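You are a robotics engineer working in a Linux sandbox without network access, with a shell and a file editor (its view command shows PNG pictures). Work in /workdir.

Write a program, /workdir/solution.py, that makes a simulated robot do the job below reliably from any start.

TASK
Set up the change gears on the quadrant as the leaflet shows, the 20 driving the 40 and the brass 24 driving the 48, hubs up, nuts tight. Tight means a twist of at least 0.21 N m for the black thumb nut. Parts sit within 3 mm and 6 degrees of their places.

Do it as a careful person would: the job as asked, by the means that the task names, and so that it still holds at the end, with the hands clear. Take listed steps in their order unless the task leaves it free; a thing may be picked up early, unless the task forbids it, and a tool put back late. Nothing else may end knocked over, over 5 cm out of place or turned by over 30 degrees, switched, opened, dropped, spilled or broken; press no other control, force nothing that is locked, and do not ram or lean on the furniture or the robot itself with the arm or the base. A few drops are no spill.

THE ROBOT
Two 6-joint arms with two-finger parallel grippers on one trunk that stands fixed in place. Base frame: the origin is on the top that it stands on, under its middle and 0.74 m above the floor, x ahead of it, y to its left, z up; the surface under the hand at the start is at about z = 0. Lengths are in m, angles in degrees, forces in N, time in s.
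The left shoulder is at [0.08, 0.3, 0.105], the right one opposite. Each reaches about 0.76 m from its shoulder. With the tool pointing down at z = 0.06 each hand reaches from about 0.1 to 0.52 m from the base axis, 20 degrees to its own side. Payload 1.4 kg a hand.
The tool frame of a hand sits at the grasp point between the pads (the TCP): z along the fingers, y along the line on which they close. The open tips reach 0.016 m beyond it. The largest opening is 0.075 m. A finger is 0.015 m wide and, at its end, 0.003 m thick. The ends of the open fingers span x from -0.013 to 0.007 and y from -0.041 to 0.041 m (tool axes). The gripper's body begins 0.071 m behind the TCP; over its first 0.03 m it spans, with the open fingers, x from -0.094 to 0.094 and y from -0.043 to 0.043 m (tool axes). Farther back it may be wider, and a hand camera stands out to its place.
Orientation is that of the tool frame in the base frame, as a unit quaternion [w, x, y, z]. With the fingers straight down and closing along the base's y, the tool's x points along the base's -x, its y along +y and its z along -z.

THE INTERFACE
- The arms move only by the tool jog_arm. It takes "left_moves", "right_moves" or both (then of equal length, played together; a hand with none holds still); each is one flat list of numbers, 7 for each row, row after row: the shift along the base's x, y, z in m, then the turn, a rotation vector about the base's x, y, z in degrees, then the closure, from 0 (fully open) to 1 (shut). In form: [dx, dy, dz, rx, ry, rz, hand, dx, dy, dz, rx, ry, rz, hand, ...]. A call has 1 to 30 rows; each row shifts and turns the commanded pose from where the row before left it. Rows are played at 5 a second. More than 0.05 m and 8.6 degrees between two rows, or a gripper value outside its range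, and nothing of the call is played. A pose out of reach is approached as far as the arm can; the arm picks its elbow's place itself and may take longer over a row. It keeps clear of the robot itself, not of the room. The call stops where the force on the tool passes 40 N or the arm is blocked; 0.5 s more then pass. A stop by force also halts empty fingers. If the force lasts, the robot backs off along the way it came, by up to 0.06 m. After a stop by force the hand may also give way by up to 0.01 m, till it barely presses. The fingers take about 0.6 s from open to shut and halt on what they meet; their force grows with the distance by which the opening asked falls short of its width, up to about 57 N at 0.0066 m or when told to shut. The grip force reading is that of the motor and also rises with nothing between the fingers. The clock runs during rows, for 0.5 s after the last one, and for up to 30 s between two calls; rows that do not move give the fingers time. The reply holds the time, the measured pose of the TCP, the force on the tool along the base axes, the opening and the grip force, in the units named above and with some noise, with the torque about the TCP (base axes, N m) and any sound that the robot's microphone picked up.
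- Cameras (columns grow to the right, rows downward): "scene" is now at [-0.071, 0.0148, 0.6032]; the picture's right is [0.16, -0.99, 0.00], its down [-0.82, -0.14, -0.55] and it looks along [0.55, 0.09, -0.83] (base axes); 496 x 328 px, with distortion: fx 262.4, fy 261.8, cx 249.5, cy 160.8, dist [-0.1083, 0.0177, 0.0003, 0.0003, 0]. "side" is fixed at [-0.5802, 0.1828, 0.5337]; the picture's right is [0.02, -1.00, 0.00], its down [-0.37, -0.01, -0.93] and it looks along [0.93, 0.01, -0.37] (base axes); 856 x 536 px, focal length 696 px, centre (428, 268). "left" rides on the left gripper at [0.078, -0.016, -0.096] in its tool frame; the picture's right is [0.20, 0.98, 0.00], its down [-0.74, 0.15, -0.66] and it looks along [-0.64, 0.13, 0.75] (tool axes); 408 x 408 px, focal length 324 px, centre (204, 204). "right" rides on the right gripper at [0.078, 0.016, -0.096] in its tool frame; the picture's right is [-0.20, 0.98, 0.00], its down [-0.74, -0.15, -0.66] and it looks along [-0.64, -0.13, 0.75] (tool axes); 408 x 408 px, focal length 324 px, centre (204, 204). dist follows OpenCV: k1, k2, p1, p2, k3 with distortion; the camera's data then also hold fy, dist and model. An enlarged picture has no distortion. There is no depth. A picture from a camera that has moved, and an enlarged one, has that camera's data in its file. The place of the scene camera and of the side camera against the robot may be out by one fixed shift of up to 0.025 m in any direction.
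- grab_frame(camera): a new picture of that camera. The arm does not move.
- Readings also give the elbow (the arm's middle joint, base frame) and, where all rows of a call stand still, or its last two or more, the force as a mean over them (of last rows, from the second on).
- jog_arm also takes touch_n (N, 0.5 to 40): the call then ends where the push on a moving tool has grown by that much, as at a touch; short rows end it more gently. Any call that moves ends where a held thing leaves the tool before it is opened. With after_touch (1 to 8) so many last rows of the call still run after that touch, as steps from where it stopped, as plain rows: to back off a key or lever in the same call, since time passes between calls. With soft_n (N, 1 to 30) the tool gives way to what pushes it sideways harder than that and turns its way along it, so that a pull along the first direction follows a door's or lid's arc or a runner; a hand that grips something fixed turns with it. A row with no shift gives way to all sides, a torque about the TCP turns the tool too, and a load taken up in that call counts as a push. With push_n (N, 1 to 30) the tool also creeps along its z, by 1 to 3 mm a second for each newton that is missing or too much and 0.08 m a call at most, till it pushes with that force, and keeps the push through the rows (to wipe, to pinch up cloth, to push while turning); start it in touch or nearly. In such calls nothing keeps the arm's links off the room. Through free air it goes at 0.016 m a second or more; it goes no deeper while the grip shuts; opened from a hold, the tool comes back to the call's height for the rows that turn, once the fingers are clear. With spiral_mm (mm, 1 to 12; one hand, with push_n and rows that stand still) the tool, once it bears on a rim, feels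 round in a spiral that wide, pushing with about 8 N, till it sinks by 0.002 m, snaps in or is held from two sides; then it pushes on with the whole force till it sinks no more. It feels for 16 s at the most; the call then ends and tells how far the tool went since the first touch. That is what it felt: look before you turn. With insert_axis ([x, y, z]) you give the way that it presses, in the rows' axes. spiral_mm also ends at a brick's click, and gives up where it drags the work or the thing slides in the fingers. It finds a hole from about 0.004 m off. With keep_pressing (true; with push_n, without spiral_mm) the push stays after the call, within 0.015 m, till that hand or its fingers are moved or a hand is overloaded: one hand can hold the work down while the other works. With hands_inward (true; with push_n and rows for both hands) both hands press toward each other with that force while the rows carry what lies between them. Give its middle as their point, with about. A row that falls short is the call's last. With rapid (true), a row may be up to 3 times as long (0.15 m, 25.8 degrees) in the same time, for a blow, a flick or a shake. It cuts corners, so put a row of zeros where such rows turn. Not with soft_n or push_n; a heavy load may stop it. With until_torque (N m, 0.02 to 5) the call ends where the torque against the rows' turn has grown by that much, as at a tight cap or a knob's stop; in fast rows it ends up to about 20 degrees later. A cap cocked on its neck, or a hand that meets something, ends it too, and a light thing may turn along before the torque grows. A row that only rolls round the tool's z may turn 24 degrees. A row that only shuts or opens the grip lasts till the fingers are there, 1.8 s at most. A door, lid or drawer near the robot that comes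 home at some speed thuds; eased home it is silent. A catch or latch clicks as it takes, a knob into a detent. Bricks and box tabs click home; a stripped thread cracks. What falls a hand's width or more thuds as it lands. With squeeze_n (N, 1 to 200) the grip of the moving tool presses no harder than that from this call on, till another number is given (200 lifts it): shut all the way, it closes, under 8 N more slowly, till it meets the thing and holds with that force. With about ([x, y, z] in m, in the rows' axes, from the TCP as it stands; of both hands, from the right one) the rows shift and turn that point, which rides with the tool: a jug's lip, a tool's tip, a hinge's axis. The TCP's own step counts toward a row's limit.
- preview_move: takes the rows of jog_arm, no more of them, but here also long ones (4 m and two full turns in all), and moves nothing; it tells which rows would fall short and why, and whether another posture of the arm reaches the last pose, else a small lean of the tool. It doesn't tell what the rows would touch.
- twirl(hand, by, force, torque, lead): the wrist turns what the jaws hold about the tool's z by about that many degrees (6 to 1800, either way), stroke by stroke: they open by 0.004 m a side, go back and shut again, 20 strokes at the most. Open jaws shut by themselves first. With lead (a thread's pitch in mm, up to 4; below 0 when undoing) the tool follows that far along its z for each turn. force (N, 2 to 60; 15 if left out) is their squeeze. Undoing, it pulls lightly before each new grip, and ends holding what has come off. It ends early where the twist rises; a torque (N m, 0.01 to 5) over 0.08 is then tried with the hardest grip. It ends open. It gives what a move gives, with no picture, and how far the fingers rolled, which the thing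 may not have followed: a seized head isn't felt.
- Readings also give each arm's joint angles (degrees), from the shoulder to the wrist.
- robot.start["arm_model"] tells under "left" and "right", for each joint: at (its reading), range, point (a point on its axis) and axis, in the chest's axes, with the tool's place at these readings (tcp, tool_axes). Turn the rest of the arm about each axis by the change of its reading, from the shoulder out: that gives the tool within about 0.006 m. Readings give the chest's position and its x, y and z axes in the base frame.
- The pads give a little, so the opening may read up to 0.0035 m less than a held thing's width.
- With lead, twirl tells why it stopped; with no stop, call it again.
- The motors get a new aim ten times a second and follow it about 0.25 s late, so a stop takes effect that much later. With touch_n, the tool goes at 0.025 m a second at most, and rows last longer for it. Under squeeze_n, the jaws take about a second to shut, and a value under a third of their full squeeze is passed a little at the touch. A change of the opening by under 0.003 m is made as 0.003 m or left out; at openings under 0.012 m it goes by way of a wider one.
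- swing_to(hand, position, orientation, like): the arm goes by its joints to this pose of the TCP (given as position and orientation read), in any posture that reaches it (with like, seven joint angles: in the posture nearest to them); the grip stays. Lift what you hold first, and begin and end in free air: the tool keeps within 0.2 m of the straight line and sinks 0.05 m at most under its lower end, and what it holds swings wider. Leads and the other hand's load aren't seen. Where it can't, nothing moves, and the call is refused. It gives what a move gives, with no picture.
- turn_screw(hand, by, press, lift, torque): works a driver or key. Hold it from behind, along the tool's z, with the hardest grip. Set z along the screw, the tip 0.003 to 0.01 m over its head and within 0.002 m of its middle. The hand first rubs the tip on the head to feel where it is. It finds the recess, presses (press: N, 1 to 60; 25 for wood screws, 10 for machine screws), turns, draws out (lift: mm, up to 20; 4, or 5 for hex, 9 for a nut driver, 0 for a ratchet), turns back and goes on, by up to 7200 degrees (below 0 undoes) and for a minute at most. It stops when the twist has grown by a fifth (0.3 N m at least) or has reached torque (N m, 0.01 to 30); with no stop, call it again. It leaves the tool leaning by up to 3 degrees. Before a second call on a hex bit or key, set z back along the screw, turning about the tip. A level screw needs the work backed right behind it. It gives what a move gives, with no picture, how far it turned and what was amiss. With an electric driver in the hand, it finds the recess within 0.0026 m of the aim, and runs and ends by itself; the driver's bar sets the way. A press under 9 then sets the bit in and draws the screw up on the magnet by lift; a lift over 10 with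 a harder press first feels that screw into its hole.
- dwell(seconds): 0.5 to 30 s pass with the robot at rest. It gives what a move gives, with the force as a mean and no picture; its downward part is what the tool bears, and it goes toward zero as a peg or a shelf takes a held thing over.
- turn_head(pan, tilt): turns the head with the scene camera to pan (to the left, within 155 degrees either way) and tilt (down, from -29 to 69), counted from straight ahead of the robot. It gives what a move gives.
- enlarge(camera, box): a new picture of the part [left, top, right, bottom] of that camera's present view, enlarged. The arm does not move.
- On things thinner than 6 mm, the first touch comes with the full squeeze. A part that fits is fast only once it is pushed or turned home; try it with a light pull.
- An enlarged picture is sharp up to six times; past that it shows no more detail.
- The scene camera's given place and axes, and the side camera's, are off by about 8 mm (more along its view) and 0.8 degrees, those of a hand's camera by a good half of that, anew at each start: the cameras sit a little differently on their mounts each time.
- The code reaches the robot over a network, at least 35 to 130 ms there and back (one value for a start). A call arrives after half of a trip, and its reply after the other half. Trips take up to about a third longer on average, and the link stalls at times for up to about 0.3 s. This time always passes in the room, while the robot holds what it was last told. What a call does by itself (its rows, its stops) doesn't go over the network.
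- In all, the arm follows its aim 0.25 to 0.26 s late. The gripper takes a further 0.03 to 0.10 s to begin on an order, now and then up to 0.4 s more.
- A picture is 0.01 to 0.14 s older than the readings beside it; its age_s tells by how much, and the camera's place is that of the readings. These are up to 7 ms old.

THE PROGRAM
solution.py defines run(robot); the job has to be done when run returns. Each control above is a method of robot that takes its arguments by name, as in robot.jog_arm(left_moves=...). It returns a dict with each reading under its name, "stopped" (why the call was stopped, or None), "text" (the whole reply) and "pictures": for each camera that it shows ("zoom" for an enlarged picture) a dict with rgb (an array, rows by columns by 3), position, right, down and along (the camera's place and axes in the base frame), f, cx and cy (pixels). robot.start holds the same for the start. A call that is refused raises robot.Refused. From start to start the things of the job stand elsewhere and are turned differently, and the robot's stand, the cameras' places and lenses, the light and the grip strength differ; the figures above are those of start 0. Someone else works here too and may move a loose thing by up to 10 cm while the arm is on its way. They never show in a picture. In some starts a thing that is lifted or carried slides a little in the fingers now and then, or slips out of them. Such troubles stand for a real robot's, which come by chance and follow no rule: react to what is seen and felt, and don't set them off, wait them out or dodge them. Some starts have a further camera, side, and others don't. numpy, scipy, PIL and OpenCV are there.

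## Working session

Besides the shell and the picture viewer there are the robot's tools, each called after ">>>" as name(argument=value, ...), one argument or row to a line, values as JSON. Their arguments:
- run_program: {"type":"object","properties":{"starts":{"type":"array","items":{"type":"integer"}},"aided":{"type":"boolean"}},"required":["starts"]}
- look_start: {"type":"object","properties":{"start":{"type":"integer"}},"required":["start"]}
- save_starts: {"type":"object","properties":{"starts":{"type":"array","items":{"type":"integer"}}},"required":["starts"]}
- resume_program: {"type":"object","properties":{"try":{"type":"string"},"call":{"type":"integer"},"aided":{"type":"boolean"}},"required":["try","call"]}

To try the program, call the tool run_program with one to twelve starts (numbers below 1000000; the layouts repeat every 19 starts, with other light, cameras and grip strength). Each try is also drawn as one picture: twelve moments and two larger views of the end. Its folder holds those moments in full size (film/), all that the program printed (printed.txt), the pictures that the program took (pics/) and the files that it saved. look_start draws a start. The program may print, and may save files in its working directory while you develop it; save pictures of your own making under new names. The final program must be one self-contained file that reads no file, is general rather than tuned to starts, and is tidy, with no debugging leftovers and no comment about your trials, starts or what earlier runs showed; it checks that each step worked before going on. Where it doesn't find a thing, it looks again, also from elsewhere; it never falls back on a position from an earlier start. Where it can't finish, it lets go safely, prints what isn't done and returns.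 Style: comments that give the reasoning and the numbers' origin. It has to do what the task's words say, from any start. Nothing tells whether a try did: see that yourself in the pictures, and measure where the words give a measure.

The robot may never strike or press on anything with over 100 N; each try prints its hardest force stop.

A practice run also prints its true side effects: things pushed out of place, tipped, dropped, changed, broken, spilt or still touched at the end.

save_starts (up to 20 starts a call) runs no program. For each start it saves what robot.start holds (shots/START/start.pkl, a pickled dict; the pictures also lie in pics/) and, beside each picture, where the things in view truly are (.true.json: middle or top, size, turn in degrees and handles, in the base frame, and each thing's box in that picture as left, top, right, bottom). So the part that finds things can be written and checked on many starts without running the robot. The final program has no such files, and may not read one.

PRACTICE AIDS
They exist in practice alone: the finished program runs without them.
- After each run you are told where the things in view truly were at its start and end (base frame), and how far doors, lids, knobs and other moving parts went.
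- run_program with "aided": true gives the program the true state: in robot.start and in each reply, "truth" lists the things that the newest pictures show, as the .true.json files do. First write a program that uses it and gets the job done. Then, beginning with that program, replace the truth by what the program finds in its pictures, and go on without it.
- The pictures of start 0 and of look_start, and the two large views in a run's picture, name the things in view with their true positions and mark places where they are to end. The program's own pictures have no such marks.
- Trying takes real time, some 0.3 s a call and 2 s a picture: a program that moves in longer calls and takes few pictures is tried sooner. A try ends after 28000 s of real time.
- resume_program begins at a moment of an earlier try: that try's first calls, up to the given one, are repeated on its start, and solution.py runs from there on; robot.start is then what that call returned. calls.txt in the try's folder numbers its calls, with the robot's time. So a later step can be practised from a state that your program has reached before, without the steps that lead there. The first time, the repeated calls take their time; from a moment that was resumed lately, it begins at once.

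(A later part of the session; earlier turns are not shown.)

```bash
cd /workdir; wc -l src/*.py; cat src/h_job.py
```

```text
   142 src/a_geom.py
   233 src/b_shapes.py
   281 src/c_vision.py
   217 src/d_survey.py
   253 src/e_arm.py
   224 src/f_bench.py
   429 src/g_hands.py
   512 src/h_job.py
  2291 total
# ---------------------------------------------------------------------------
# The job
# ---------------------------------------------------------------------------

# The leaflet's steps 2 to 8. Stud A is 60 mm from the middle stud B (20 + 40 teeth), and C 72 mm (24 + 48).
STEPS = ([(BUSH, stud) for stud in "ABC"]
         + [(GEAR_20, "A"), (SPACER, "C"), (GEAR_40, "B"), (SPACER, "A"), (GEAR_24, "B"), (GEAR_48, "C")]
         + [(WASHER, stud) for stud in "ABC"] + [(NUT, stud) for stud in "ABC"])
SEATS = [0.0, 4.0, 24.0, 44.0, 49.0]  # heights above the collar, from the bush up to the nut
DRIVERS = {GEAR_40: GEAR_20, GEAR_48: GEAR_24}
SEATED = 2.5  # a picture gives a part's height to about 1 mm
THREAD_PITCH = 1.25  # M8
TIGHT = 0.21  # N m
NUT_OPENING = 46.0  # leaves 9 mm on either side while the hand swings back round a nut
ATTEMPTS = 15
PATIENCE = 2400  # seconds for one step: enough to search the whole bench twice


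class Job(Hands):

    def __init__(self, robot):
        super().__init__(robot)
        self.done = 0  # how many of the steps are finished
        self.keys_seen = set()  # the studs on which the bush's key has been measured
        self.idle_twists = []  # what the wrist's friction alone reads as, from strokes on a free nut

    def stud_pose(self, stud, height, yaw):
        return upright(apply(self.quadrant, STUDS[stud]) + UP * height, yaw)

    def stud_under(self, place):
        return next((stud for stud in STUDS if apart(place, apply(self.quadrant, STUDS[stud])) < 20), None)

    def finished(self):
        """The assembly as it will be."""
        return quadrant_things(self.quadrant) + [
            Thing(shape, self.stud_pose(stud, SEATS[level], 0))
            for stud in STUDS for level, shape in enumerate(shape for shape, at in STEPS if at == stud)]

    def key(self, shape, stud):
        """The yaw that the part needs on the stud, or None if any will do."""
        if shape is BUSH:  # its key has to face the robot, or the hand's camera could not measure it later
            return self.left.heading(apply(self.quadrant, STUDS[stud])) + np.pi
        return None if shape in (WASHER, NUT) else yaw_of(self.stacks[stud][0].T)

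    def neighbours(self, stud):
        """The obstacles for work on a stud: everything but itself and its parts."""
        own = [thing for thing in self.assembly() if thing.shape is not PLATE and self.stud_under(thing.place) == stud]
        return self.obstacles(self.left, own)

    def sweep(self, grip, stud, height):
        """A nut's yaws along the widest clockwise stroke that the hand can make when it holds it like grip."""
        arm, hand, obstacles = self.left, inv(grip), self.neighbours(stud)
        place = self.stud_pose(stud, height, 0)[:3, 3]
        yaws = arm.heading(place) - np.arctan2(-hand[0, 1], hand[1, 1]) + np.arange(91, -92, -7) * DEG
        costs = [self.awkwardness(arm, [upright(place, yaw) @ hand], obstacles, NUT_OPENING) for yaw in yaws]
        return yaws[largest_patch(np.isfinite(costs))]

    def seating(self, held, stud):
        """The cost and the yaw of the best way to put the held part on the stud."""
        arm, key = self.left, self.key(held.shape, stud)
        if held.shape is NUT:  # far from the middle of the pads, a nut rolls out of them when it is turned
            yaws = self.sweep(held.T, stud, HOVER)
            return (6 - len(yaws) / 4.5, yaws[0]) if len(yaws) > 12 and abs(lean(held.T)) < 21 * DEG else (np.inf, 0.0)
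        obstacles, options = self.neighbours(stud), []
        leeway = 180 if key is None or not held.turned else 75 if held.shape is BUSH else 0
        for turn in np.arange(-leeway, leeway + 1, 15) * DEG:
            yaw = (key or 0.0) + turn
            poses = [self.stud_pose(stud, z, yaw) @ inv(held.T) for z in (SEATS[len(self.stacks[stud])], HOVER)]
            cost = self.awkwardness(arm, poses, obstacles, held.shape.width + 12)
            options.append((cost + turn ** 2 * held.turned, yaw))
        return min(options)

    def plan(self, part, stud, inertia=0.0):
        """The arm and the grasp for the part, and whether it can go on the stud from that grasp.

        inertia is the cost of turning the hand by a radian from where it is.
        """
        def grasps_of(arm):
            return sorted([(cost + inertia * np.linalg.norm(offset(arm.tool(), T)[3:]), T)
                           for cost, T in self.grasps(arm, part)], key=lambda pair: pair[0])

        grasps = grasps_of(self.left)
        best = (np.inf, None)
        for cost, T in grasps:
            if stud and not part.fallen and cost < best[0] and 0 < lean(inv(T) @ part.T) < 27 * DEG:
                cost += self.seating(Thing(part.shape, inv(T) @ part.T, part.turned), stud)[0]
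                best = min(best, (cost, T), key=lambda pair: pair[0])
        if best[0] < (np.inf if part.relays > 1 else 9 + inertia):
            return self.left, best[1], True
        options = [(cost, self.left, T) for cost, T in grasps[:1]]
        if not options or options[0][0] > 7 + inertia:
            options += [(cost + 3, self.right, T) for cost, T in grasps_of(self.right)[:1]]
        return (*min(options, key=lambda option: option[0], default=(0, None, None))[1:], False)

    def pick(self, part, stud):
        """Picks the part up, for the stud if it can. Returns the arm, and whether it could."""
        arm, T, direct = self.plan(part, stud)
        if arm is None:
            self.drag(part)
            arm, T, direct = self.plan(part, stud)
        if arm is None:
            raise Trouble(f"the {part.shape.name} is still out of reach")
        if arm is self.right:
            self.park(self.left)
            if not arm.calibrated:
                self.calibrate(arm)
        keyed = stud and self.key(part.shape, stud) is not None
        try:
            for looks in range(5):
                arm.set_fingers(opening_for(part, T))
                self.approach(arm, part, drawn_back(T, LIFT))
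                if keyed and looks == 0 and not part.fallen and (direct or part.shape is BUSH):
                    self.find_key(arm, part)
                    stud = stud if part.turned else None
                T, direct = self.vetted_plan(arm, part, stud, 1 + 2 * looks)
                miss = offset(arm.tool(), drawn_back(T, LIFT))
                if np.linalg.norm(miss[:3]) < 20 and np.linalg.norm(miss[3:]) < 13 * DEG:
                    self.take(arm, part, T, self.loose)
                    return arm, direct and (part.turned or not keyed)
            raise Trouble(f"no steady grasp was found for the {part.shape.name}")
        except Trouble:
            self.bad_grasps.append((arm, T, 2.0))
            raise

    def vetted_plan(self, arm, part, stud, inertia):
        """The plan for an arm that is over the part, among the grasps that the robot's guard allows."""
        while True:
            planned, T, direct = self.plan(part, stud, inertia)
            if planned is not arm:
                raise Trouble(f"the {part.shape.name} needs the other hand")
            if not arm.guarded([arm.posture(P) for P in (drawn_back(T, LIFT), T, lifted(T, LIFT))]):
                return T, direct
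            self.bad_grasps.append((arm, T, np.inf))

    def find_key(self, arm, part):
        """Looks from other sides until the key or keyway is known."""
        turns = np.radians([105, -105, 60, -60, 0] if part.shape is BUSH else [60, -60, 0, 105, -105])
        for post in self.lookouts(arm, part, turns):
            if not part.turned and self.reach(arm, post):
                self.examine(arm, part)

    def relay(self, arm, part, key=None):
        """Stands the held part nearer and turned towards key; or turned round, if its own key was not seen."""
        if key is not None and not part.turned:
            key = yaw_of(part.T) + np.pi
        self.put_down(arm, key).relays = part.relays + 1
        if arm is self.right:
            self.park(arm)

    def fetch(self, shape, stud):
        """Ends with such a part in the left hand, held so that it can go on the stud."""
        while True:
            parts = [part for part in self.loose if part.shape is shape]
            if not parts:
                raise Trouble(f"no {shape.name} was found")
            part = min(parts, key=lambda part: (not part.fallen, -part.relays, apart(part.place, self.quadrant[:3, 3])))
            if part.relays > 6:
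                raise Trouble(f"the {shape.name} cannot be turned the right way")
            arm, direct = self.pick(part, stud)
            if direct:
                return
            self.relay(arm, part, self.key(shape, stud))

    # -- looking at the assembly --------------------------------------------

    def inspect(self, stud):
        """Measures the stud's key and its last part.

        Returns by how much that part is above its seat, or None if it is not on the stud.
        """
        arm, stack = self.left, self.stacks[stud]
        bush, part, seat = stack[0], stack[-1], SEATS[len(stack) - 1]
        arm.set_fingers(FULL_OPENING)
        # The camera is behind the hand, so it faces the key when the hand points the opposite way.
        facing = wrap(yaw_of(bush.T) + np.pi - arm.heading(bush.place)) if len(stack) < 3 else 0.0
        turns = sorted(np.arange(-105, 106, 35) * DEG, key=lambda turn: abs(wrap(turn - facing)) + 0.3 * abs(turn))
        excess, clear_views = None, 0
        for heights in ([part.place[2] - COLLAR_Z], np.arange(seat, STUD_TOP, 10)):
            guesses = [Thing(part.shape, self.stud_pose(stud, height, yaw_of(part.T))) for height in heights]
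            for turn in turns[:1] + turns[2::2] + turns[1::2]:
                view = self.close_up(stud, turn, guesses)
                if view is None:
                    continue
                clear_views += 1
                others = [thing for thing in self.assembly() if thing is not part]
                fit = max([locate_part(view, guess, (0.6, 0.6, 5, 0.01, 0.01, 0.02), others) for guess in guesses],
                          key=lambda fit: fit.share)
                if fit.share > 0.3 and fit.T[2, 3] > COLLAR_Z + seat - 4:  # it cannot be below its seat
                    excess = fit.T[2, 3] - COLLAR_Z - seat
                    yaw = yaw_of((fit if part.shape.teeth else part).T)
                    part.T = self.stud_pose(stud, seat + excess * (excess > SEATED), yaw)
                    part.turned = bool(part.shape.teeth)
                    if len(stack) > 2 or self.measure_key(view, stud):
                        return excess
            if excess is not None:  # the key was not seen, so it is taken to be where it last was
                return excess
        if clear_views < 4:
            raise Trouble(f"stud {stud} could not be made out")
        return None

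    def close_up(self, stud, turn, guesses):
        """An enlarged view of the stud and the guesses for its last part, trued up on the rest of the assembly."""
        arm, stack = self.left, self.stacks[stud]
        posts = self.viewpoints(arm, stack[0].place + 28 * UP, 205, [turn], (20, 12, 30), 12)
        if not any(self.reach(arm, post) for post in posts):
            return None
        view, T, fit = self.sight_assembly(arm, 3, 0.7 * DEG, stud, guesses, without=stack[-1])
        if fit.share < ASSEMBLY_SHARE:
            return None
        arm.true_up(view, fit.T, T)
        return arm.look(np.vstack([around(thing, 5) for thing in (stack[0], *guesses)]))

    def measure_key(self, view, stud):
        """Returns whether the view shows the key of the stud's bush."""
        bush, *rest = self.stacks[stud]
        others = [thing for thing in self.assembly() if thing is not bush]
        fit = locate_part(view, bush, (0.5, 0.5, 0.5, 0.005, 0.005, 0.02), others)
        yaw = key_yaw(view, Thing(BUSH, fit.seeming), rest)
        if yaw is not None:
            bush.T = upright(bush.place, yaw)
            self.keys_seen.add(stud)
        return yaw is not None

    def share_in_view(self, arm, T):
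        """How much of the assembly the camera would see past the held part with the tool at T."""
        view = View(self.robot.start["pictures"][arm.side], T @ arm.mount())
        view.cover([apply(T, hull) for hull in arm.finger_hulls()] + arm.in_hand(T).hulls())
        return view.shows(view.pixels(visible_edges(self.assembly(), view.eye)[:, :3])).mean()

    def take_aim(self, arm, stud, T):
        """Brings the tool to T, and trues the arm up on the stud while it bears its load."""
        obstacles = self.obstacles(arm)
        stops = [T]
        if self.share_in_view(arm, T) < 0.3:  # a large gear hides the quadrant, so it stops beside it first
            beside = [moved(T, np.cross(T[:3, 1], UP) * x + T[:3, 1] * y)
                      for x in (0, -40, 40) for y in (-110, -80, 80, 110)]
            beside = [P for P in beside if self.awkwardness(arm, [P], obstacles, arm.opening, arm.held) < 5]
            stops = sorted(beside, key=lambda P: -self.share_in_view(arm, P))[:1] + stops
        doubts, seen = (3.5, 0.8 * DEG), False
        arm.trim = np.eye(4)
        for stop in stops:
            self.travel(arm, stop)
            arm.settle(stop, 3, 2)
            self.check_grip(arm)
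            view, frame, fit = self.sight_assembly(arm, *doubts, stud, [arm.in_hand()])
            if fit.share > ASSEMBLY_SHARE:
                arm.true_up(view, fit.T, frame)
                doubts, seen = (1.0, 0.2 * DEG), True
        if not seen:
            raise Trouble(f"stud {stud} was not seen from the hand")

    # -- mounting -----------------------------------------------------------

    def meshing_yaw(self, shape, stud, yaw):
        """The yaw nearest to the given one at which a gap of the gear faces a tooth of its driver."""
        driver = next(thing for thing in self.assembly() if thing.shape is DRIVERS[shape])
        line = np.arctan2(*(self.stud_pose(stud, 0, 0)[:3, 3] - driver.place)[1::-1])
        phase = driver.shape.teeth * (yaw_of(driver.T) - line) + shape.teeth * (yaw - line - np.pi) - np.pi
        return yaw - wrap(phase) / shape.teeth

    def held_height(self):
        return self.left.in_hand().place[2] - COLLAR_Z

    def hover(self, stud):
        """Brings the held part to 5 mm above where it meets the stud. Returns its yaw."""
        arm = self.left
        cost, yaw = self.seating(arm.held, stud)
        if cost < np.inf:
            self.take_aim(arm, stud, self.stud_pose(stud, HOVER, yaw) @ inv(arm.held.T))
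        if cost == np.inf or self.seating(arm.held, stud)[0] == np.inf:
            raise Trouble(f"the {arm.held.shape.name} sits too badly in the hand")
        # Washers and nuts first meet the thread, the other parts the shoulder or the bush's top.
        for level in [STUD_TOP] if arm.held.shape in (WASHER, NUT) else [STUD_TOP, SHOULDER_Z]:
            T = self.stud_pose(stud, level + 5, yaw) @ inv(arm.held.T)
            arm.line_to(T, pace=6)
            arm.settle(T, 1.0, 4)
        return yaw

    def mount(self, stud):
        """Slides the held part down the stud, and lets go when it is home."""
        arm, stack = self.left, self.stacks[stud]
        shape, seat = arm.held.shape, SEATS[len(stack)]
        keyed = self.key(shape, stud) is not None

        def slide_to(level):
            # The finger tips stand out below a washer, so that it falls the last few millimetres.
            for attempt in range(10):
                if attempt:
                    arm.wiggle(arm.in_hand().place, min(0.7 + 0.3 * attempt, 3), (1.5 + 1.5 * attempt) * DEG * keyed)
                arm.press_down(self.held_height() - level + 1)
                if self.held_height() < level + (4.5 if shape is WASHER else 1.8):
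                    return
            raise Trouble(f"the {shape.name} sticks on stud {stud}")

        yaw = self.hover(stud)
        if shape in DRIVERS:
            slide_to(seat + TEETH_TOP + 2.5)
            arm.turn_about(arm.in_hand().place, self.meshing_yaw(shape, stud, yaw) - yaw)
        slide_to(seat)
        stack.append(Thing(shape, self.stud_pose(stud, seat, yaw_of(arm.in_hand().T)), bool(shape.teeth)))
        self.let_go(arm, max(15, STUD_TOP + 8 - seat - shape.grip_z))

    def take_off(self, stud):
        """Lifts the stud's last part off again."""
        arm, part = self.left, self.stacks[stud][-1]
        grasps = self.grasps(arm, part)
        if not grasps:
            raise Trouble(f"the hand cannot get at the {part.shape.name} on stud {stud}")
        part.turned = False
        if part.shape is BUSH:
            self.keys_seen.discard(stud)
        self.travel(arm, lifted(grasps[0][1], LIFT))
        self.take(arm, part, grasps[0][1], self.stacks[stud])

    # -- the nuts -----------------------------------------------------------

    def stroke(self, grip, stud, height, yaws, **options):
        """Turns the hand about the stud through the yaws. Returns the height to which that takes a nut."""
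        arm = self.left
        heights = np.maximum(height + THREAD_PITCH * (yaws - yaws[0]) / (2 * np.pi), SEATS[-1])
        postures = [arm.posture(self.stud_pose(stud, z, yaw) @ inv(grip)) for z, yaw in zip(heights, yaws)]
        arm.play(postures[1:], **options)
        if not arm.reply["stopped"]:
            self.idle_twists.append(arm.twist())
        return heights[-1]

    def start_nut(self, stud):
        """Sets the held nut on the thread and turns it, and lets go when a light pull shows that it has caught."""
        arm = self.left
        for _ in range(3):
            self.hover(stud)
            # On the thread the nut stands 3.5 mm below the stud's top. If it rests on the top, turning helps it in.
            for radius in (1.5, 2.5, 3.5):
                arm.press_down(12)
                if self.held_height() < STUD_TOP - 1:
                    break
                arm.wiggle(arm.in_hand().place, radius, 0)
            # Aiming 2 mm low keeps the nut bearing on the thread.
            self.stroke(arm.held.T, stud, self.held_height() - 2, self.sweep(arm.held.T, stud, HOVER))
            caught = self.held_height()
            # 15 mm take up the arm's slack and pull with about 5 N.
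            arm.line_to(above(arm.tool(), 15), pace=4)
            if self.held_height() < caught + 3 and arm.grips():
                self.stacks[stud].append(Thing(NUT, self.stud_pose(stud, caught, 0)))
                arm.held = None
                arm.line_to(above(arm.tool(), -10), pace=4)
                arm.set_fingers(NUT_OPENING)
                arm.line_to(above(arm.tool(), 25))
                return
            arm.line_to(above(arm.tool(), HOVER - self.held_height()), pace=6)
        raise Trouble(f"the nut does not take the thread of stud {stud}")

    def screw_down(self, stud):
        """Runs the stud's nut down stroke by stroke, and tightens it."""
        arm, nut = self.left, self.stacks[stud][-1]
        height = max(nut.place[2] - COLLAR_Z, SEATS[-1])
        grips = [inv(grasp_pose(Thing(NUT, np.eye(4)), 0, pitch)) for pitch in GRASP_PITCHES[:2]]
        grip, yaws = max([(grip, self.sweep(grip, stud, height + 2)) for grip in grips], key=lambda pair: len(pair[1]))

        def tool_at(yaw):
            return self.stud_pose(stud, height, yaw) @ inv(grip)

        def regrip(yaw):
            arm.set_fingers(NUT_OPENING)
            now = yaws.mean() + wrap(yaw_of(arm.tool() @ grip) - yaws.mean())
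            swing = np.linspace(now, yaw, 2 + int(abs(yaw - now) / (15 * DEG)))[1:]
            arm.play([arm.posture(tool_at(a)) for a in swing], rapid=True)
            arm.settle(tool_at(yaw), 1.5, 2)
            if not arm.shut_on(NUT.width, 200):
                raise Trouble(f"the fingers missed the nut on stud {stud}")

        arm.set_fingers(NUT_OPENING)
        self.travel(arm, above(tool_at(yaws[0]), 22))
        arm.settle(above(tool_at(yaws[0]), 22), 1.5, 2)
        arm.line_to(tool_at(yaws[0]), pace=6)
        # The thread is about six turns long. The strokes go on for up to ten.
        for _ in range(int(10 * 2 * np.pi / np.ptp(yaws))):
            regrip(yaws[0])
            height = self.stroke(grip, stud, height, yaws, until_torque=0.15)
            nut.T = self.stud_pose(stud, height, 0)
            if arm.reply["stopped"]:
                regrip(yaws.mean() + 25 * DEG)
                if self.tighten(nut):
                    arm.set_fingers(NUT_OPENING)
                    arm.line_to(above(arm.tool(), 25))
                    return
        raise Trouble(f"the nut on stud {stud} does not get tight")

    def tighten(self, nut):
        """Turns on in small steps while reading the twist. Returns whether the nut is tight."""
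        arm, friction, best = self.left, np.median(self.idle_twists), 0.0
        # A seated nut takes about 0.1 N m more with each step, and the fingers slip near 0.55 N m.
        for _ in range(12):
            arm.turn_about(nut.place, -4 * DEG)
            twists = [arm.twist()]
            for _ in range(2):
                arm.read(self.robot.dwell(seconds=0.5))
                twists.append(arm.twist())
            best = max(best, np.mean(twists) - friction)
            if best > 1.6 * TIGHT:
                break
        # The mean of three readings is good to about 0.03 N m.
        return best > TIGHT + 0.06

    # -- the whole job ------------------------------------------------------

    def clear_way(self, shape):
        """Moves parts away that the hand could not get at once the large gears are on."""
        for part in [part for part in self.loose if part.shape not in (shape, GEAR_32, UNKNOWN)]:
            if apart(part.place, self.quadrant[:3, 3]) < 200:
                now, later = ([cost for cost, _ in self.grasps(self.left, part, also)]
                              for also in ([], self.finished()))
                if now and min(later, default=np.inf) > max(6, now[0] + 2):
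                    self.relay(self.pick(part, None)[0], part)

    def step(self, shape, stud, level):
        """Puts one part on. It takes up from wherever an earlier attempt has ended."""
        if len(self.stacks[stud]) == level:
            if shape in DRIVERS:
                self.clear_way(shape)
            if level in (1, 2):  # a bush spins freely, so it may have been turned since
                self.inspect(stud)
            self.fetch(shape, stud)
            (self.start_nut if shape is NUT else self.mount)(stud)
        excess = self.inspect(stud)
        if shape is NUT and excess is not None:
            self.screw_down(stud)
            excess = self.inspect(stud)
        if excess is None:
            self.drops.append(self.stacks[stud].pop())
            raise Trouble(f"the {shape.name} is not on stud {stud}")
        if excess > SEATED or stud not in self.keys_seen:
            if shape is not NUT:
                self.take_off(stud)
            raise Trouble(f"the {shape.name} did not sit right on stud {stud}")

    def free_hand(self, arm):
        """Gets a hand up and empty, whatever it was doing."""
        if arm.held:
            arm.set_fingers(0)
            if not arm.grips():
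                # It may have turned between the fingers; but over a stud, they may have shut on what is under it.
                arm.width, arm.held.fallen = arm.opening, True
                if arm.opening < 4 or self.stud_under(arm.tool()[:3, 3]):
                    self.drops.append(arm.in_hand())
                    arm.held = None
        if not arm.held:
            arm.set_fingers(min(FULL_OPENING, max(arm.opening, SPACER.width) + 14))
        T = arm.tool()
        lowest = arm.in_hand().bottom if arm.held else T[2, 3] - 20
        rise = (COLLAR_Z + HOVER if self.stud_under(T[:3, 3]) else LIFT - 10) - lowest
        if rise > 0:
            arm.line_to(lifted(T, rise), pace=6)
        if arm.held:
            self.put_down(arm)

    def recover(self):
        """Frees the hands, and finds every part again."""
        (shape, stud), earlier = STEPS[self.done], len(self.drops)
        self.free_hand(self.left)
        if self.right.sights:
            self.free_hand(self.right)
            self.park(self.right)
        if not self.left.calibrated or not self.missing():
            return
        hints = self.survey(HEAD_TURNS[0])
        # A part that fell while it was over its stud may have stayed on it. The step then checks that.
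        for drop in self.drops[earlier:]:
            if drop.shape is shape and shape in self.missing() and self.stud_under(drop.place) == stud:
                stack = self.stacks[stud]
                stack.append(Thing(shape, self.stud_pose(stud, SEATS[len(stack)], yaw_of(drop.T))))
        last = [np.r_[drop.place[:2], 20] for drop in self.drops[-1:] if drop.shape in self.missing()]
        self.search_bench(last + hints)

    def insist(self, action, *arguments):
        """Tries the action until it works. A refused call, or a fit that breaks down, is a trouble like any other."""
        start = self.left.reply["time_s"]
        for attempt in range(ATTEMPTS):
            try:
                if attempt:
                    self.recover()
                return action(*arguments)
            except Exception as trouble:
                print(f"Trouble: {trouble}")
            if self.left.reply["time_s"] > start + PATIENCE:
                break
        raise Trouble("all attempts at one step failed")

    def work(self):
        self.get_bearings()
        self.insist(self.calibrate, self.left)
        self.insist(self.search_bench)
        for shape, stud in STEPS:
            self.insist(self.step, shape, stud, len(self.stacks[stud]))
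            self.done += 1

    def withdraw(self):
        for arm in (self.left, self.right):
            if arm.sights:
                self.free_hand(arm)
                self.park(arm)


def run(robot):
    job = Job(robot)
    for action in (job.work, job.withdraw):
        try:
            action()
        except Exception as trouble:  # whatever has ended the work, the hands still have to let go
            print(f"Stopped: {trouble}")
    left = [f"{shape.name} on stud {stud}" for shape, stud in STEPS[job.done:]]
    print("Not done: " + ", ".join(left) if left else "The change gears are set up and the nuts are tight.")
```

```bash
cd /workdir; cat src/e_arm.py
```

```text
# ---------------------------------------------------------------------------
# The arms
# ---------------------------------------------------------------------------

FULL_OPENING = 75.0
# Friction leaves each joint about this far behind its command, as measured in small steps.
SLACK = np.radians([0.2, 0.35, 0.2, 0.2, 0.2, 0.25])
# Doubt about the six joint zeros, the place of the arm's base, and the camera's seat on the hand.
ERROR_SIGMA = np.r_[np.full(6, 1.5 * DEG), 15, 15, 3, 3.5, 3.5, 4.5, np.full(3, 0.4 * DEG)]

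# Balls (x, y, z, radius) that fill the hand, in the tool's frame; a finger's y is from its face.
FINGER_BALLS = np.array([(x, y, z, radius) for xs, y, z, radius in [
    ((3.5, -4), 1.3, 10.2, 2.3), ((3, -5, -12), 2.2, 3, 3), ((2, -8, -18), 3, -6, 4), ((1, -12, -25), 4, -17, 5.5),
    ((-1, -18, -36), 7, -31, 8.5), ((-4, -25, -48), 10, -46, 12), ((-8, -40, -72), 12, -60, 16)] for x in xs])
BODY_BALLS = np.array([(x, y, -80, 22) for x in (-74, -44, -14) for y in (-24, 0, 24)]
                      + [(-44, 0, z, 32) for z in (-115, -145, -175)] + [(25, 0, -100, 14), (55, 0, -100, 14)])


class Arm:
    """One arm. Its postures q are the joint angles as read, which errors turns into true poses."""

    def __init__(self, robot, side):
        self.robot, self.side = robot, side
        sign = 1 if side == "left" else -1
        self.origin = np.array([60.0, 300.0 * sign, 105.1])
        # The camera's right, down and along in the tool's frame. The two hands are mirror images.
        axes = np.array([[0.2028 * sign, 0.9792, 0], [-0.7386, 0.1527 * sign, -0.6566],
                         [-0.6429, 0.1335 * sign, 0.7542]])
        self.given_mount = pose(Rotation.from_matrix(axes.T).as_matrix(), (78.1, -16.4 * sign, -97))
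        self.errors = self.expected_errors = np.zeros(15)
        self.calibrated = False
        self.trim = np.eye(4)  # takes out what errors leave over, near where the camera last measured it
        self.sights = []  # (posture or None for the own fingers, known pose, its pose before the camera, weight)
        self.lag = np.zeros(6)  # where in its slack each joint stands
        self.closure, self.held = 0.0, None  # held is a Thing in the tool's frame
        self.width = 0.0  # the opening with which the fingers took hold of it
        self.read(robot.start)

    def read(self, reply):
        w, x, y, z = reply[self.side + "_orientation"]
        place = 1000 * np.array(reply[self.side + "_position"]) - self.origin
        self.q = joints(pose(Rotation.from_quat([x, y, z, w]).as_matrix(), place))
        self.opening = 1000 * reply[self.side + "_opening"]
        self.reply = reply

    # -- the model ----------------------------------------------------------

    def tool(self, q=None, errors=None):
        q, errors = self.q if q is None else q, self.errors if errors is None else errors
        return self.trim @ moved(links(q + errors[:6])[3], self.origin + errors[6:9])

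    def mount(self, errors=None):
        errors = self.errors if errors is None else errors
        return moved(self.given_mount, errors[9:12], errors[12:])

    def posture(self, T):
        return joints(moved(inv(self.trim) @ T, -self.origin - self.errors[6:9])) - self.errors[:6]

    def true_up(self, view, found, true):
        """Corrects the arm's idea of itself, and the view, so that what was found lies where it truly is."""
        self.trim, view.T = true @ inv(found) @ self.trim, true @ inv(found) @ view.T

    def heading(self, place):
        return np.arctan2(place[1] - self.origin[1], place[0] - self.origin[0])

    def grips(self):
        """Whether the fingers still hold what they took. A gear's hub is only 3 mm wider than a washer."""
        return abs(self.opening - self.width) < 2

    def in_hand(self, T=None):
        """The held thing in the world."""
        return Thing(self.held.shape, (self.tool() if T is None else T) @ self.held.T, self.held.turned)

    def balls(self, q, opening, held=None):
        """Balls that fill the arm, its hand and what it holds."""
        elbow, end, wrist, T = links(q + self.errors[:6])
        hand = [BODY_BALLS, [(*apply(self.mount(), (0, 0, -12)), 19)]]
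        hand += [(FINGER_BALLS + (0, opening / 2, 0, 0)) * (1, side, 1, 1) for side in (-1, 1)]
        if held:
            hand += [np.insert(apply(held.T, circle(held.shape.radius - 4, 4)[::5, :3]), 3, 4, axis=1)]
        hand = np.vstack(hand)
        arm = [(*apply(wrist, (-45, 0, 0)), 36), (*end, 45), (*(2 * end + elbow) / 3, 45),
               (*(end + 2 * elbow) / 3, 50), (*elbow, 55), (*elbow * 0.6, 42)]
        balls = np.vstack([np.c_[apply(T, hand[:, :3]), hand[:, 3]], arm])
        return np.c_[apply(self.trim, balls[:, :3] + self.origin + self.errors[6:9]), balls[:, 3]]

    def learn(self, known, view, fit, own=False):
        """Fits errors to all sights so far. known is the true pose of what fit found in view."""
        turn = np.kron(np.eye(2), view.T[:3, :3].T)
        # Play in the gears adds about 0.4 mm and 0.1 degrees that no fixed error explains.
        doubt = turn @ fit.covariance @ turn.T + np.diag(np.repeat([0.2 if own else 0.4, 0.1 * DEG], 3) ** 2)
        sureness = np.linalg.cholesky(np.linalg.inv(doubt)).T
        self.sights.append((None if own else self.q, known, inv(view.T) @ fit.T, sureness))

        def misses(x):
            rows = [x - self.expected_errors / ERROR_SIGMA]
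            for q, T, seen, weight in self.sights:
                camera = self.mount(x * ERROR_SIGMA)
                miss = weight @ offset(seen, inv(camera if q is None else self.tool(q, x * ERROR_SIGMA) @ camera) @ T)
                rows.append(miss / (1 + miss @ miss / 25) ** 0.4)  # a wrong sight counts for little
            return np.concatenate(rows)

        self.errors = least_squares(misses, self.errors / ERROR_SIGMA, method="lm").x * ERROR_SIGMA

    # -- seeing -------------------------------------------------------------

    def finger_hulls(self):
        return [np.array(finger(FINGER_BACK + FINGER_FRONT + FINGER_ROOT, side, self.opening)) for side in (-1, 1)]

    def look(self, points=None):
        """A view from the hand with the fingers covered, enlarged to the points if there are any."""
        T = self.tool() @ self.mount()
        if points is None:
            picture = self.robot.grab_frame(camera=self.side)["pictures"][self.side]
        else:
            picture = zoom_in(self.robot, self.side, View(self.robot.start["pictures"][self.side], T), points)
        view = View(picture, T)
        view.cover([apply(self.tool(), hull) for hull in self.finger_hulls()])
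        return view

    def study_fingers(self):
        """Finds the camera's seat on the hand from the outline of the fingers."""
        view = View(self.robot.grab_frame(camera=self.side)["pictures"][self.side], self.mount())
        outline = [line(*finger(FINGER_BACK[::-1] + FINGER_FRONT, side, self.opening)) for side in (-1, 1)]
        sigma = np.array([6, 6, 6, 0.005, 0.005, 0.005])
        fit = locate(view, [Thing(Shape("fingers", marks=outline), np.eye(4), True)], np.eye(4), sigma)
        if fit.share > 0.3:
            self.learn(np.eye(4), view, fit, own=True)

    # -- moving -------------------------------------------------------------

    def moves(self, postures):
        """The rows to the postures, 30 to a call. Rows add up, so they are counted from where the arm is."""
        poses = [links(q)[3] for q in (self.q, *postures)]
        rows = [np.r_[offset(A, B) * np.repeat([0.001, 1 / DEG], 3), self.closure] for A, B in zip(poses, poses[1:])]
        return [{self.side + "_moves": np.concatenate(rows[k:k + 30]).tolist()} for k in range(0, len(rows), 30)]

    def guarded(self, way):
        """Whether the robot's guard against meeting itself would stop the arm on its way through the postures."""
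        steps = np.vstack([np.linspace(a, b, 30 // len(way) + 1)[1:] for a, b in zip((self.q, *way), way)])
        return "would meet" in self.robot.preview_move(**self.moves(steps)[0])["text"]

    def play(self, postures, **options):
        for k, moves in enumerate(self.moves(postures)):
            # Rows that follow a call which has fallen short would lead astray.
            if k and np.linalg.norm(offset(self.tool(), self.tool(postures[30 * k - 1])) * np.repeat([1, 250], 3)) > 50:
                raise Trouble(f"the {self.side} arm fell short of its way")
            self.read(self.robot.jog_arm(**moves, **options))
            if self.reply["stopped"]:
                self.lag[:] = 0
                if "until_torque" in options:
                    return
                raise Trouble(f"the {self.side} arm {self.reply['stopped']}")
        self.lag = np.clip(self.lag + postures[-1] - self.q, -SLACK, SLACK)

    def follow(self, postures, pace=30.0):
        """Goes through the postures, starting and ending gently, at up to pace mm a row."""
        path = np.array([self.q, *postures])
        # A radian of each joint counts as the lever with which it moves the hand.
        steps = np.linalg.norm(np.diff(path, axis=0) * [750, 750, 520, 330, 280, 260], axis=1)
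        length = np.r_[0, np.cumsum(steps + 1e-6)]
        t = np.linspace(0, 1, int(1.5 * length[-1] / pace) + 2)[1:]
        self.play(np.array([np.interp(length[-1] * t * t * (3 - 2 * t), length, angles) for angles in path.T]).T)

    def settle(self, T, within=0.6, tries=6):
        """Small steps until the tool is read at T. A joint that turns back first has its slack taken up."""
        for _ in range(tries):
            miss = offset(self.tool(), T)
            if np.linalg.norm(miss * [1, 1, 1, 50, 50, 50]) < within:
                break
            step = self.posture(T) - self.q
            worth = np.abs(step) > 0.15 * DEG
            self.follow([self.q + 0.8 * step + 0.5 * worth * (np.sign(step) * SLACK - self.lag)])

    def line_to(self, *corners, pace=10.0):
        """Takes the tool along straight lines through the poses."""
        postures = []
        for start, end in zip((self.tool(), *corners), corners):
            way = offset(start, end)
            count = int(np.linalg.norm(way * [1, 1, 1, 100, 100, 100]) / 8) + 1
            postures += [self.posture(moved(start, *np.split(way * (k + 1) / count, 2))) for k in range(count)]
        self.follow(postures, pace)

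    def press_down(self, depth):
        """Goes down by depth, or until it is held up. Returns how much of the way is left."""
        # The shoulder's slack has to be taken up first; past that the arm pushes with about 0.4 N a mm.
        slack = 2 * SLACK[1] * apart(self.tool()[:3, 3], self.origin)
        goal, behind = self.tool()[2, 3] - depth, 0.0
        while behind < slack + 6 and (left := self.tool()[2, 3] - goal) > 0.5:
            step = min(left + 1.5, 5)
            self.line_to(moved(self.tool(), -step * UP), pace=4)
            behind += step - (left - self.tool()[2, 3] + goal)
        if behind > slack:  # takes the push off again
            self.line_to(moved(self.tool(), (behind - slack) * UP), pace=4)
        return self.tool()[2, 3] - goal

    def turn_about(self, point, angle):
        self.line_to(upright(point, angle) @ inv(upright(point)) @ self.tool(), pace=6)

    def wiggle(self, point, radius, angle):
        """Bears down a little, and takes the point twice round a small circle while turning to and fro."""
        start, t = inv(upright(point)) @ self.tool(), np.linspace(0, 2 * np.pi, 25)[1:]
        swell = np.minimum(1, np.minimum(t, 2 * np.pi - t) / 0.6)
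        shifts = np.c_[radius * np.cos(2 * t), radius * np.sin(2 * t), -4 + 0 * t] * swell[:, None]
        self.play([self.posture(upright(point + shift, angle * np.sin(a)) @ start) for shift, a in zip(shifts, t)])

    def twist(self):
        """The clockwise torque in N m that the motors put on what is held, their friction included."""
        return self.reply[self.side + "_wrist_torque"][2]

    def set_fingers(self, opening, **options):
        self.closure = float(np.clip(1 - opening / FULL_OPENING, 0, 1))
        self.play([self.q] * 3, **options)

    def shut_on(self, width, squeeze):
        """Returns whether the fingers met something that wide. The pads give, so it may read 3.5 mm less."""
        self.set_fingers(0, squeeze_n=squeeze)
        self.width = self.opening
        return width - 5 < self.opening < width + 4.5


def enlarged(robot, camera, box):
    return robot.enlarge(camera=camera, box=[int(v) for v in box])["pictures"]["zoom"]


def zoom_in(robot, camera, view, points):
    """An enlarged picture of the points. view gives the camera's lens and its present pose."""
    u = view.pixels(points)
    # Past six times an enlarged picture shows no more detail.
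    size = view.size * np.clip((np.ptp(u, axis=0) / view.size).max(), 1 / 6, 1)
    corner = np.clip((u.min(0) + u.max(0) - size) / 2, 0, view.size - size)
    return enlarged(robot, camera, (*corner, *(corner + size)))


class Obstacles:
    """Things as solids that reach down to the table. Those that end below floor are taken to be 12 mm lower."""

    def __init__(self, things, floor=-np.inf):
        solids = [(inv(T), size) for thing in things for T, *size in thing.solids()]
        self.frames, self.sizes = (np.array(column, float) for column in zip(*solids))
        self.sizes[(self.frames[:, 2, 2] > 0.99) & (self.sizes[:, 4] - self.frames[:, 2, 3] < floor), 4] -= 12

    def gaps(self, balls):
        """For each solid, its distance from the nearest ball."""
        p = balls[:, :3] @ self.frames[:, :3, :3].transpose(0, 2, 1) + self.frames[:, None, :3, 3]
        side = np.abs(p[..., :2]) - self.sizes[:, None, :2]
        beside = np.linalg.norm(np.maximum(side, 0), axis=2) + np.minimum(side.max(2), 0) - self.sizes[:, None, 2]
        above = p[..., 2] - self.sizes[:, None, 4]
        gap = np.hypot(np.maximum(beside, 0), np.maximum(above, 0)) + np.minimum(np.maximum(beside, above), 0)
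        return (gap - balls[:, 3]).min(1)

    def top_at(self, place):
        return next((z for z in range(150) if self.gaps(np.array([[*place[:2], z, 0]])).min() >= 0), np.inf)
```

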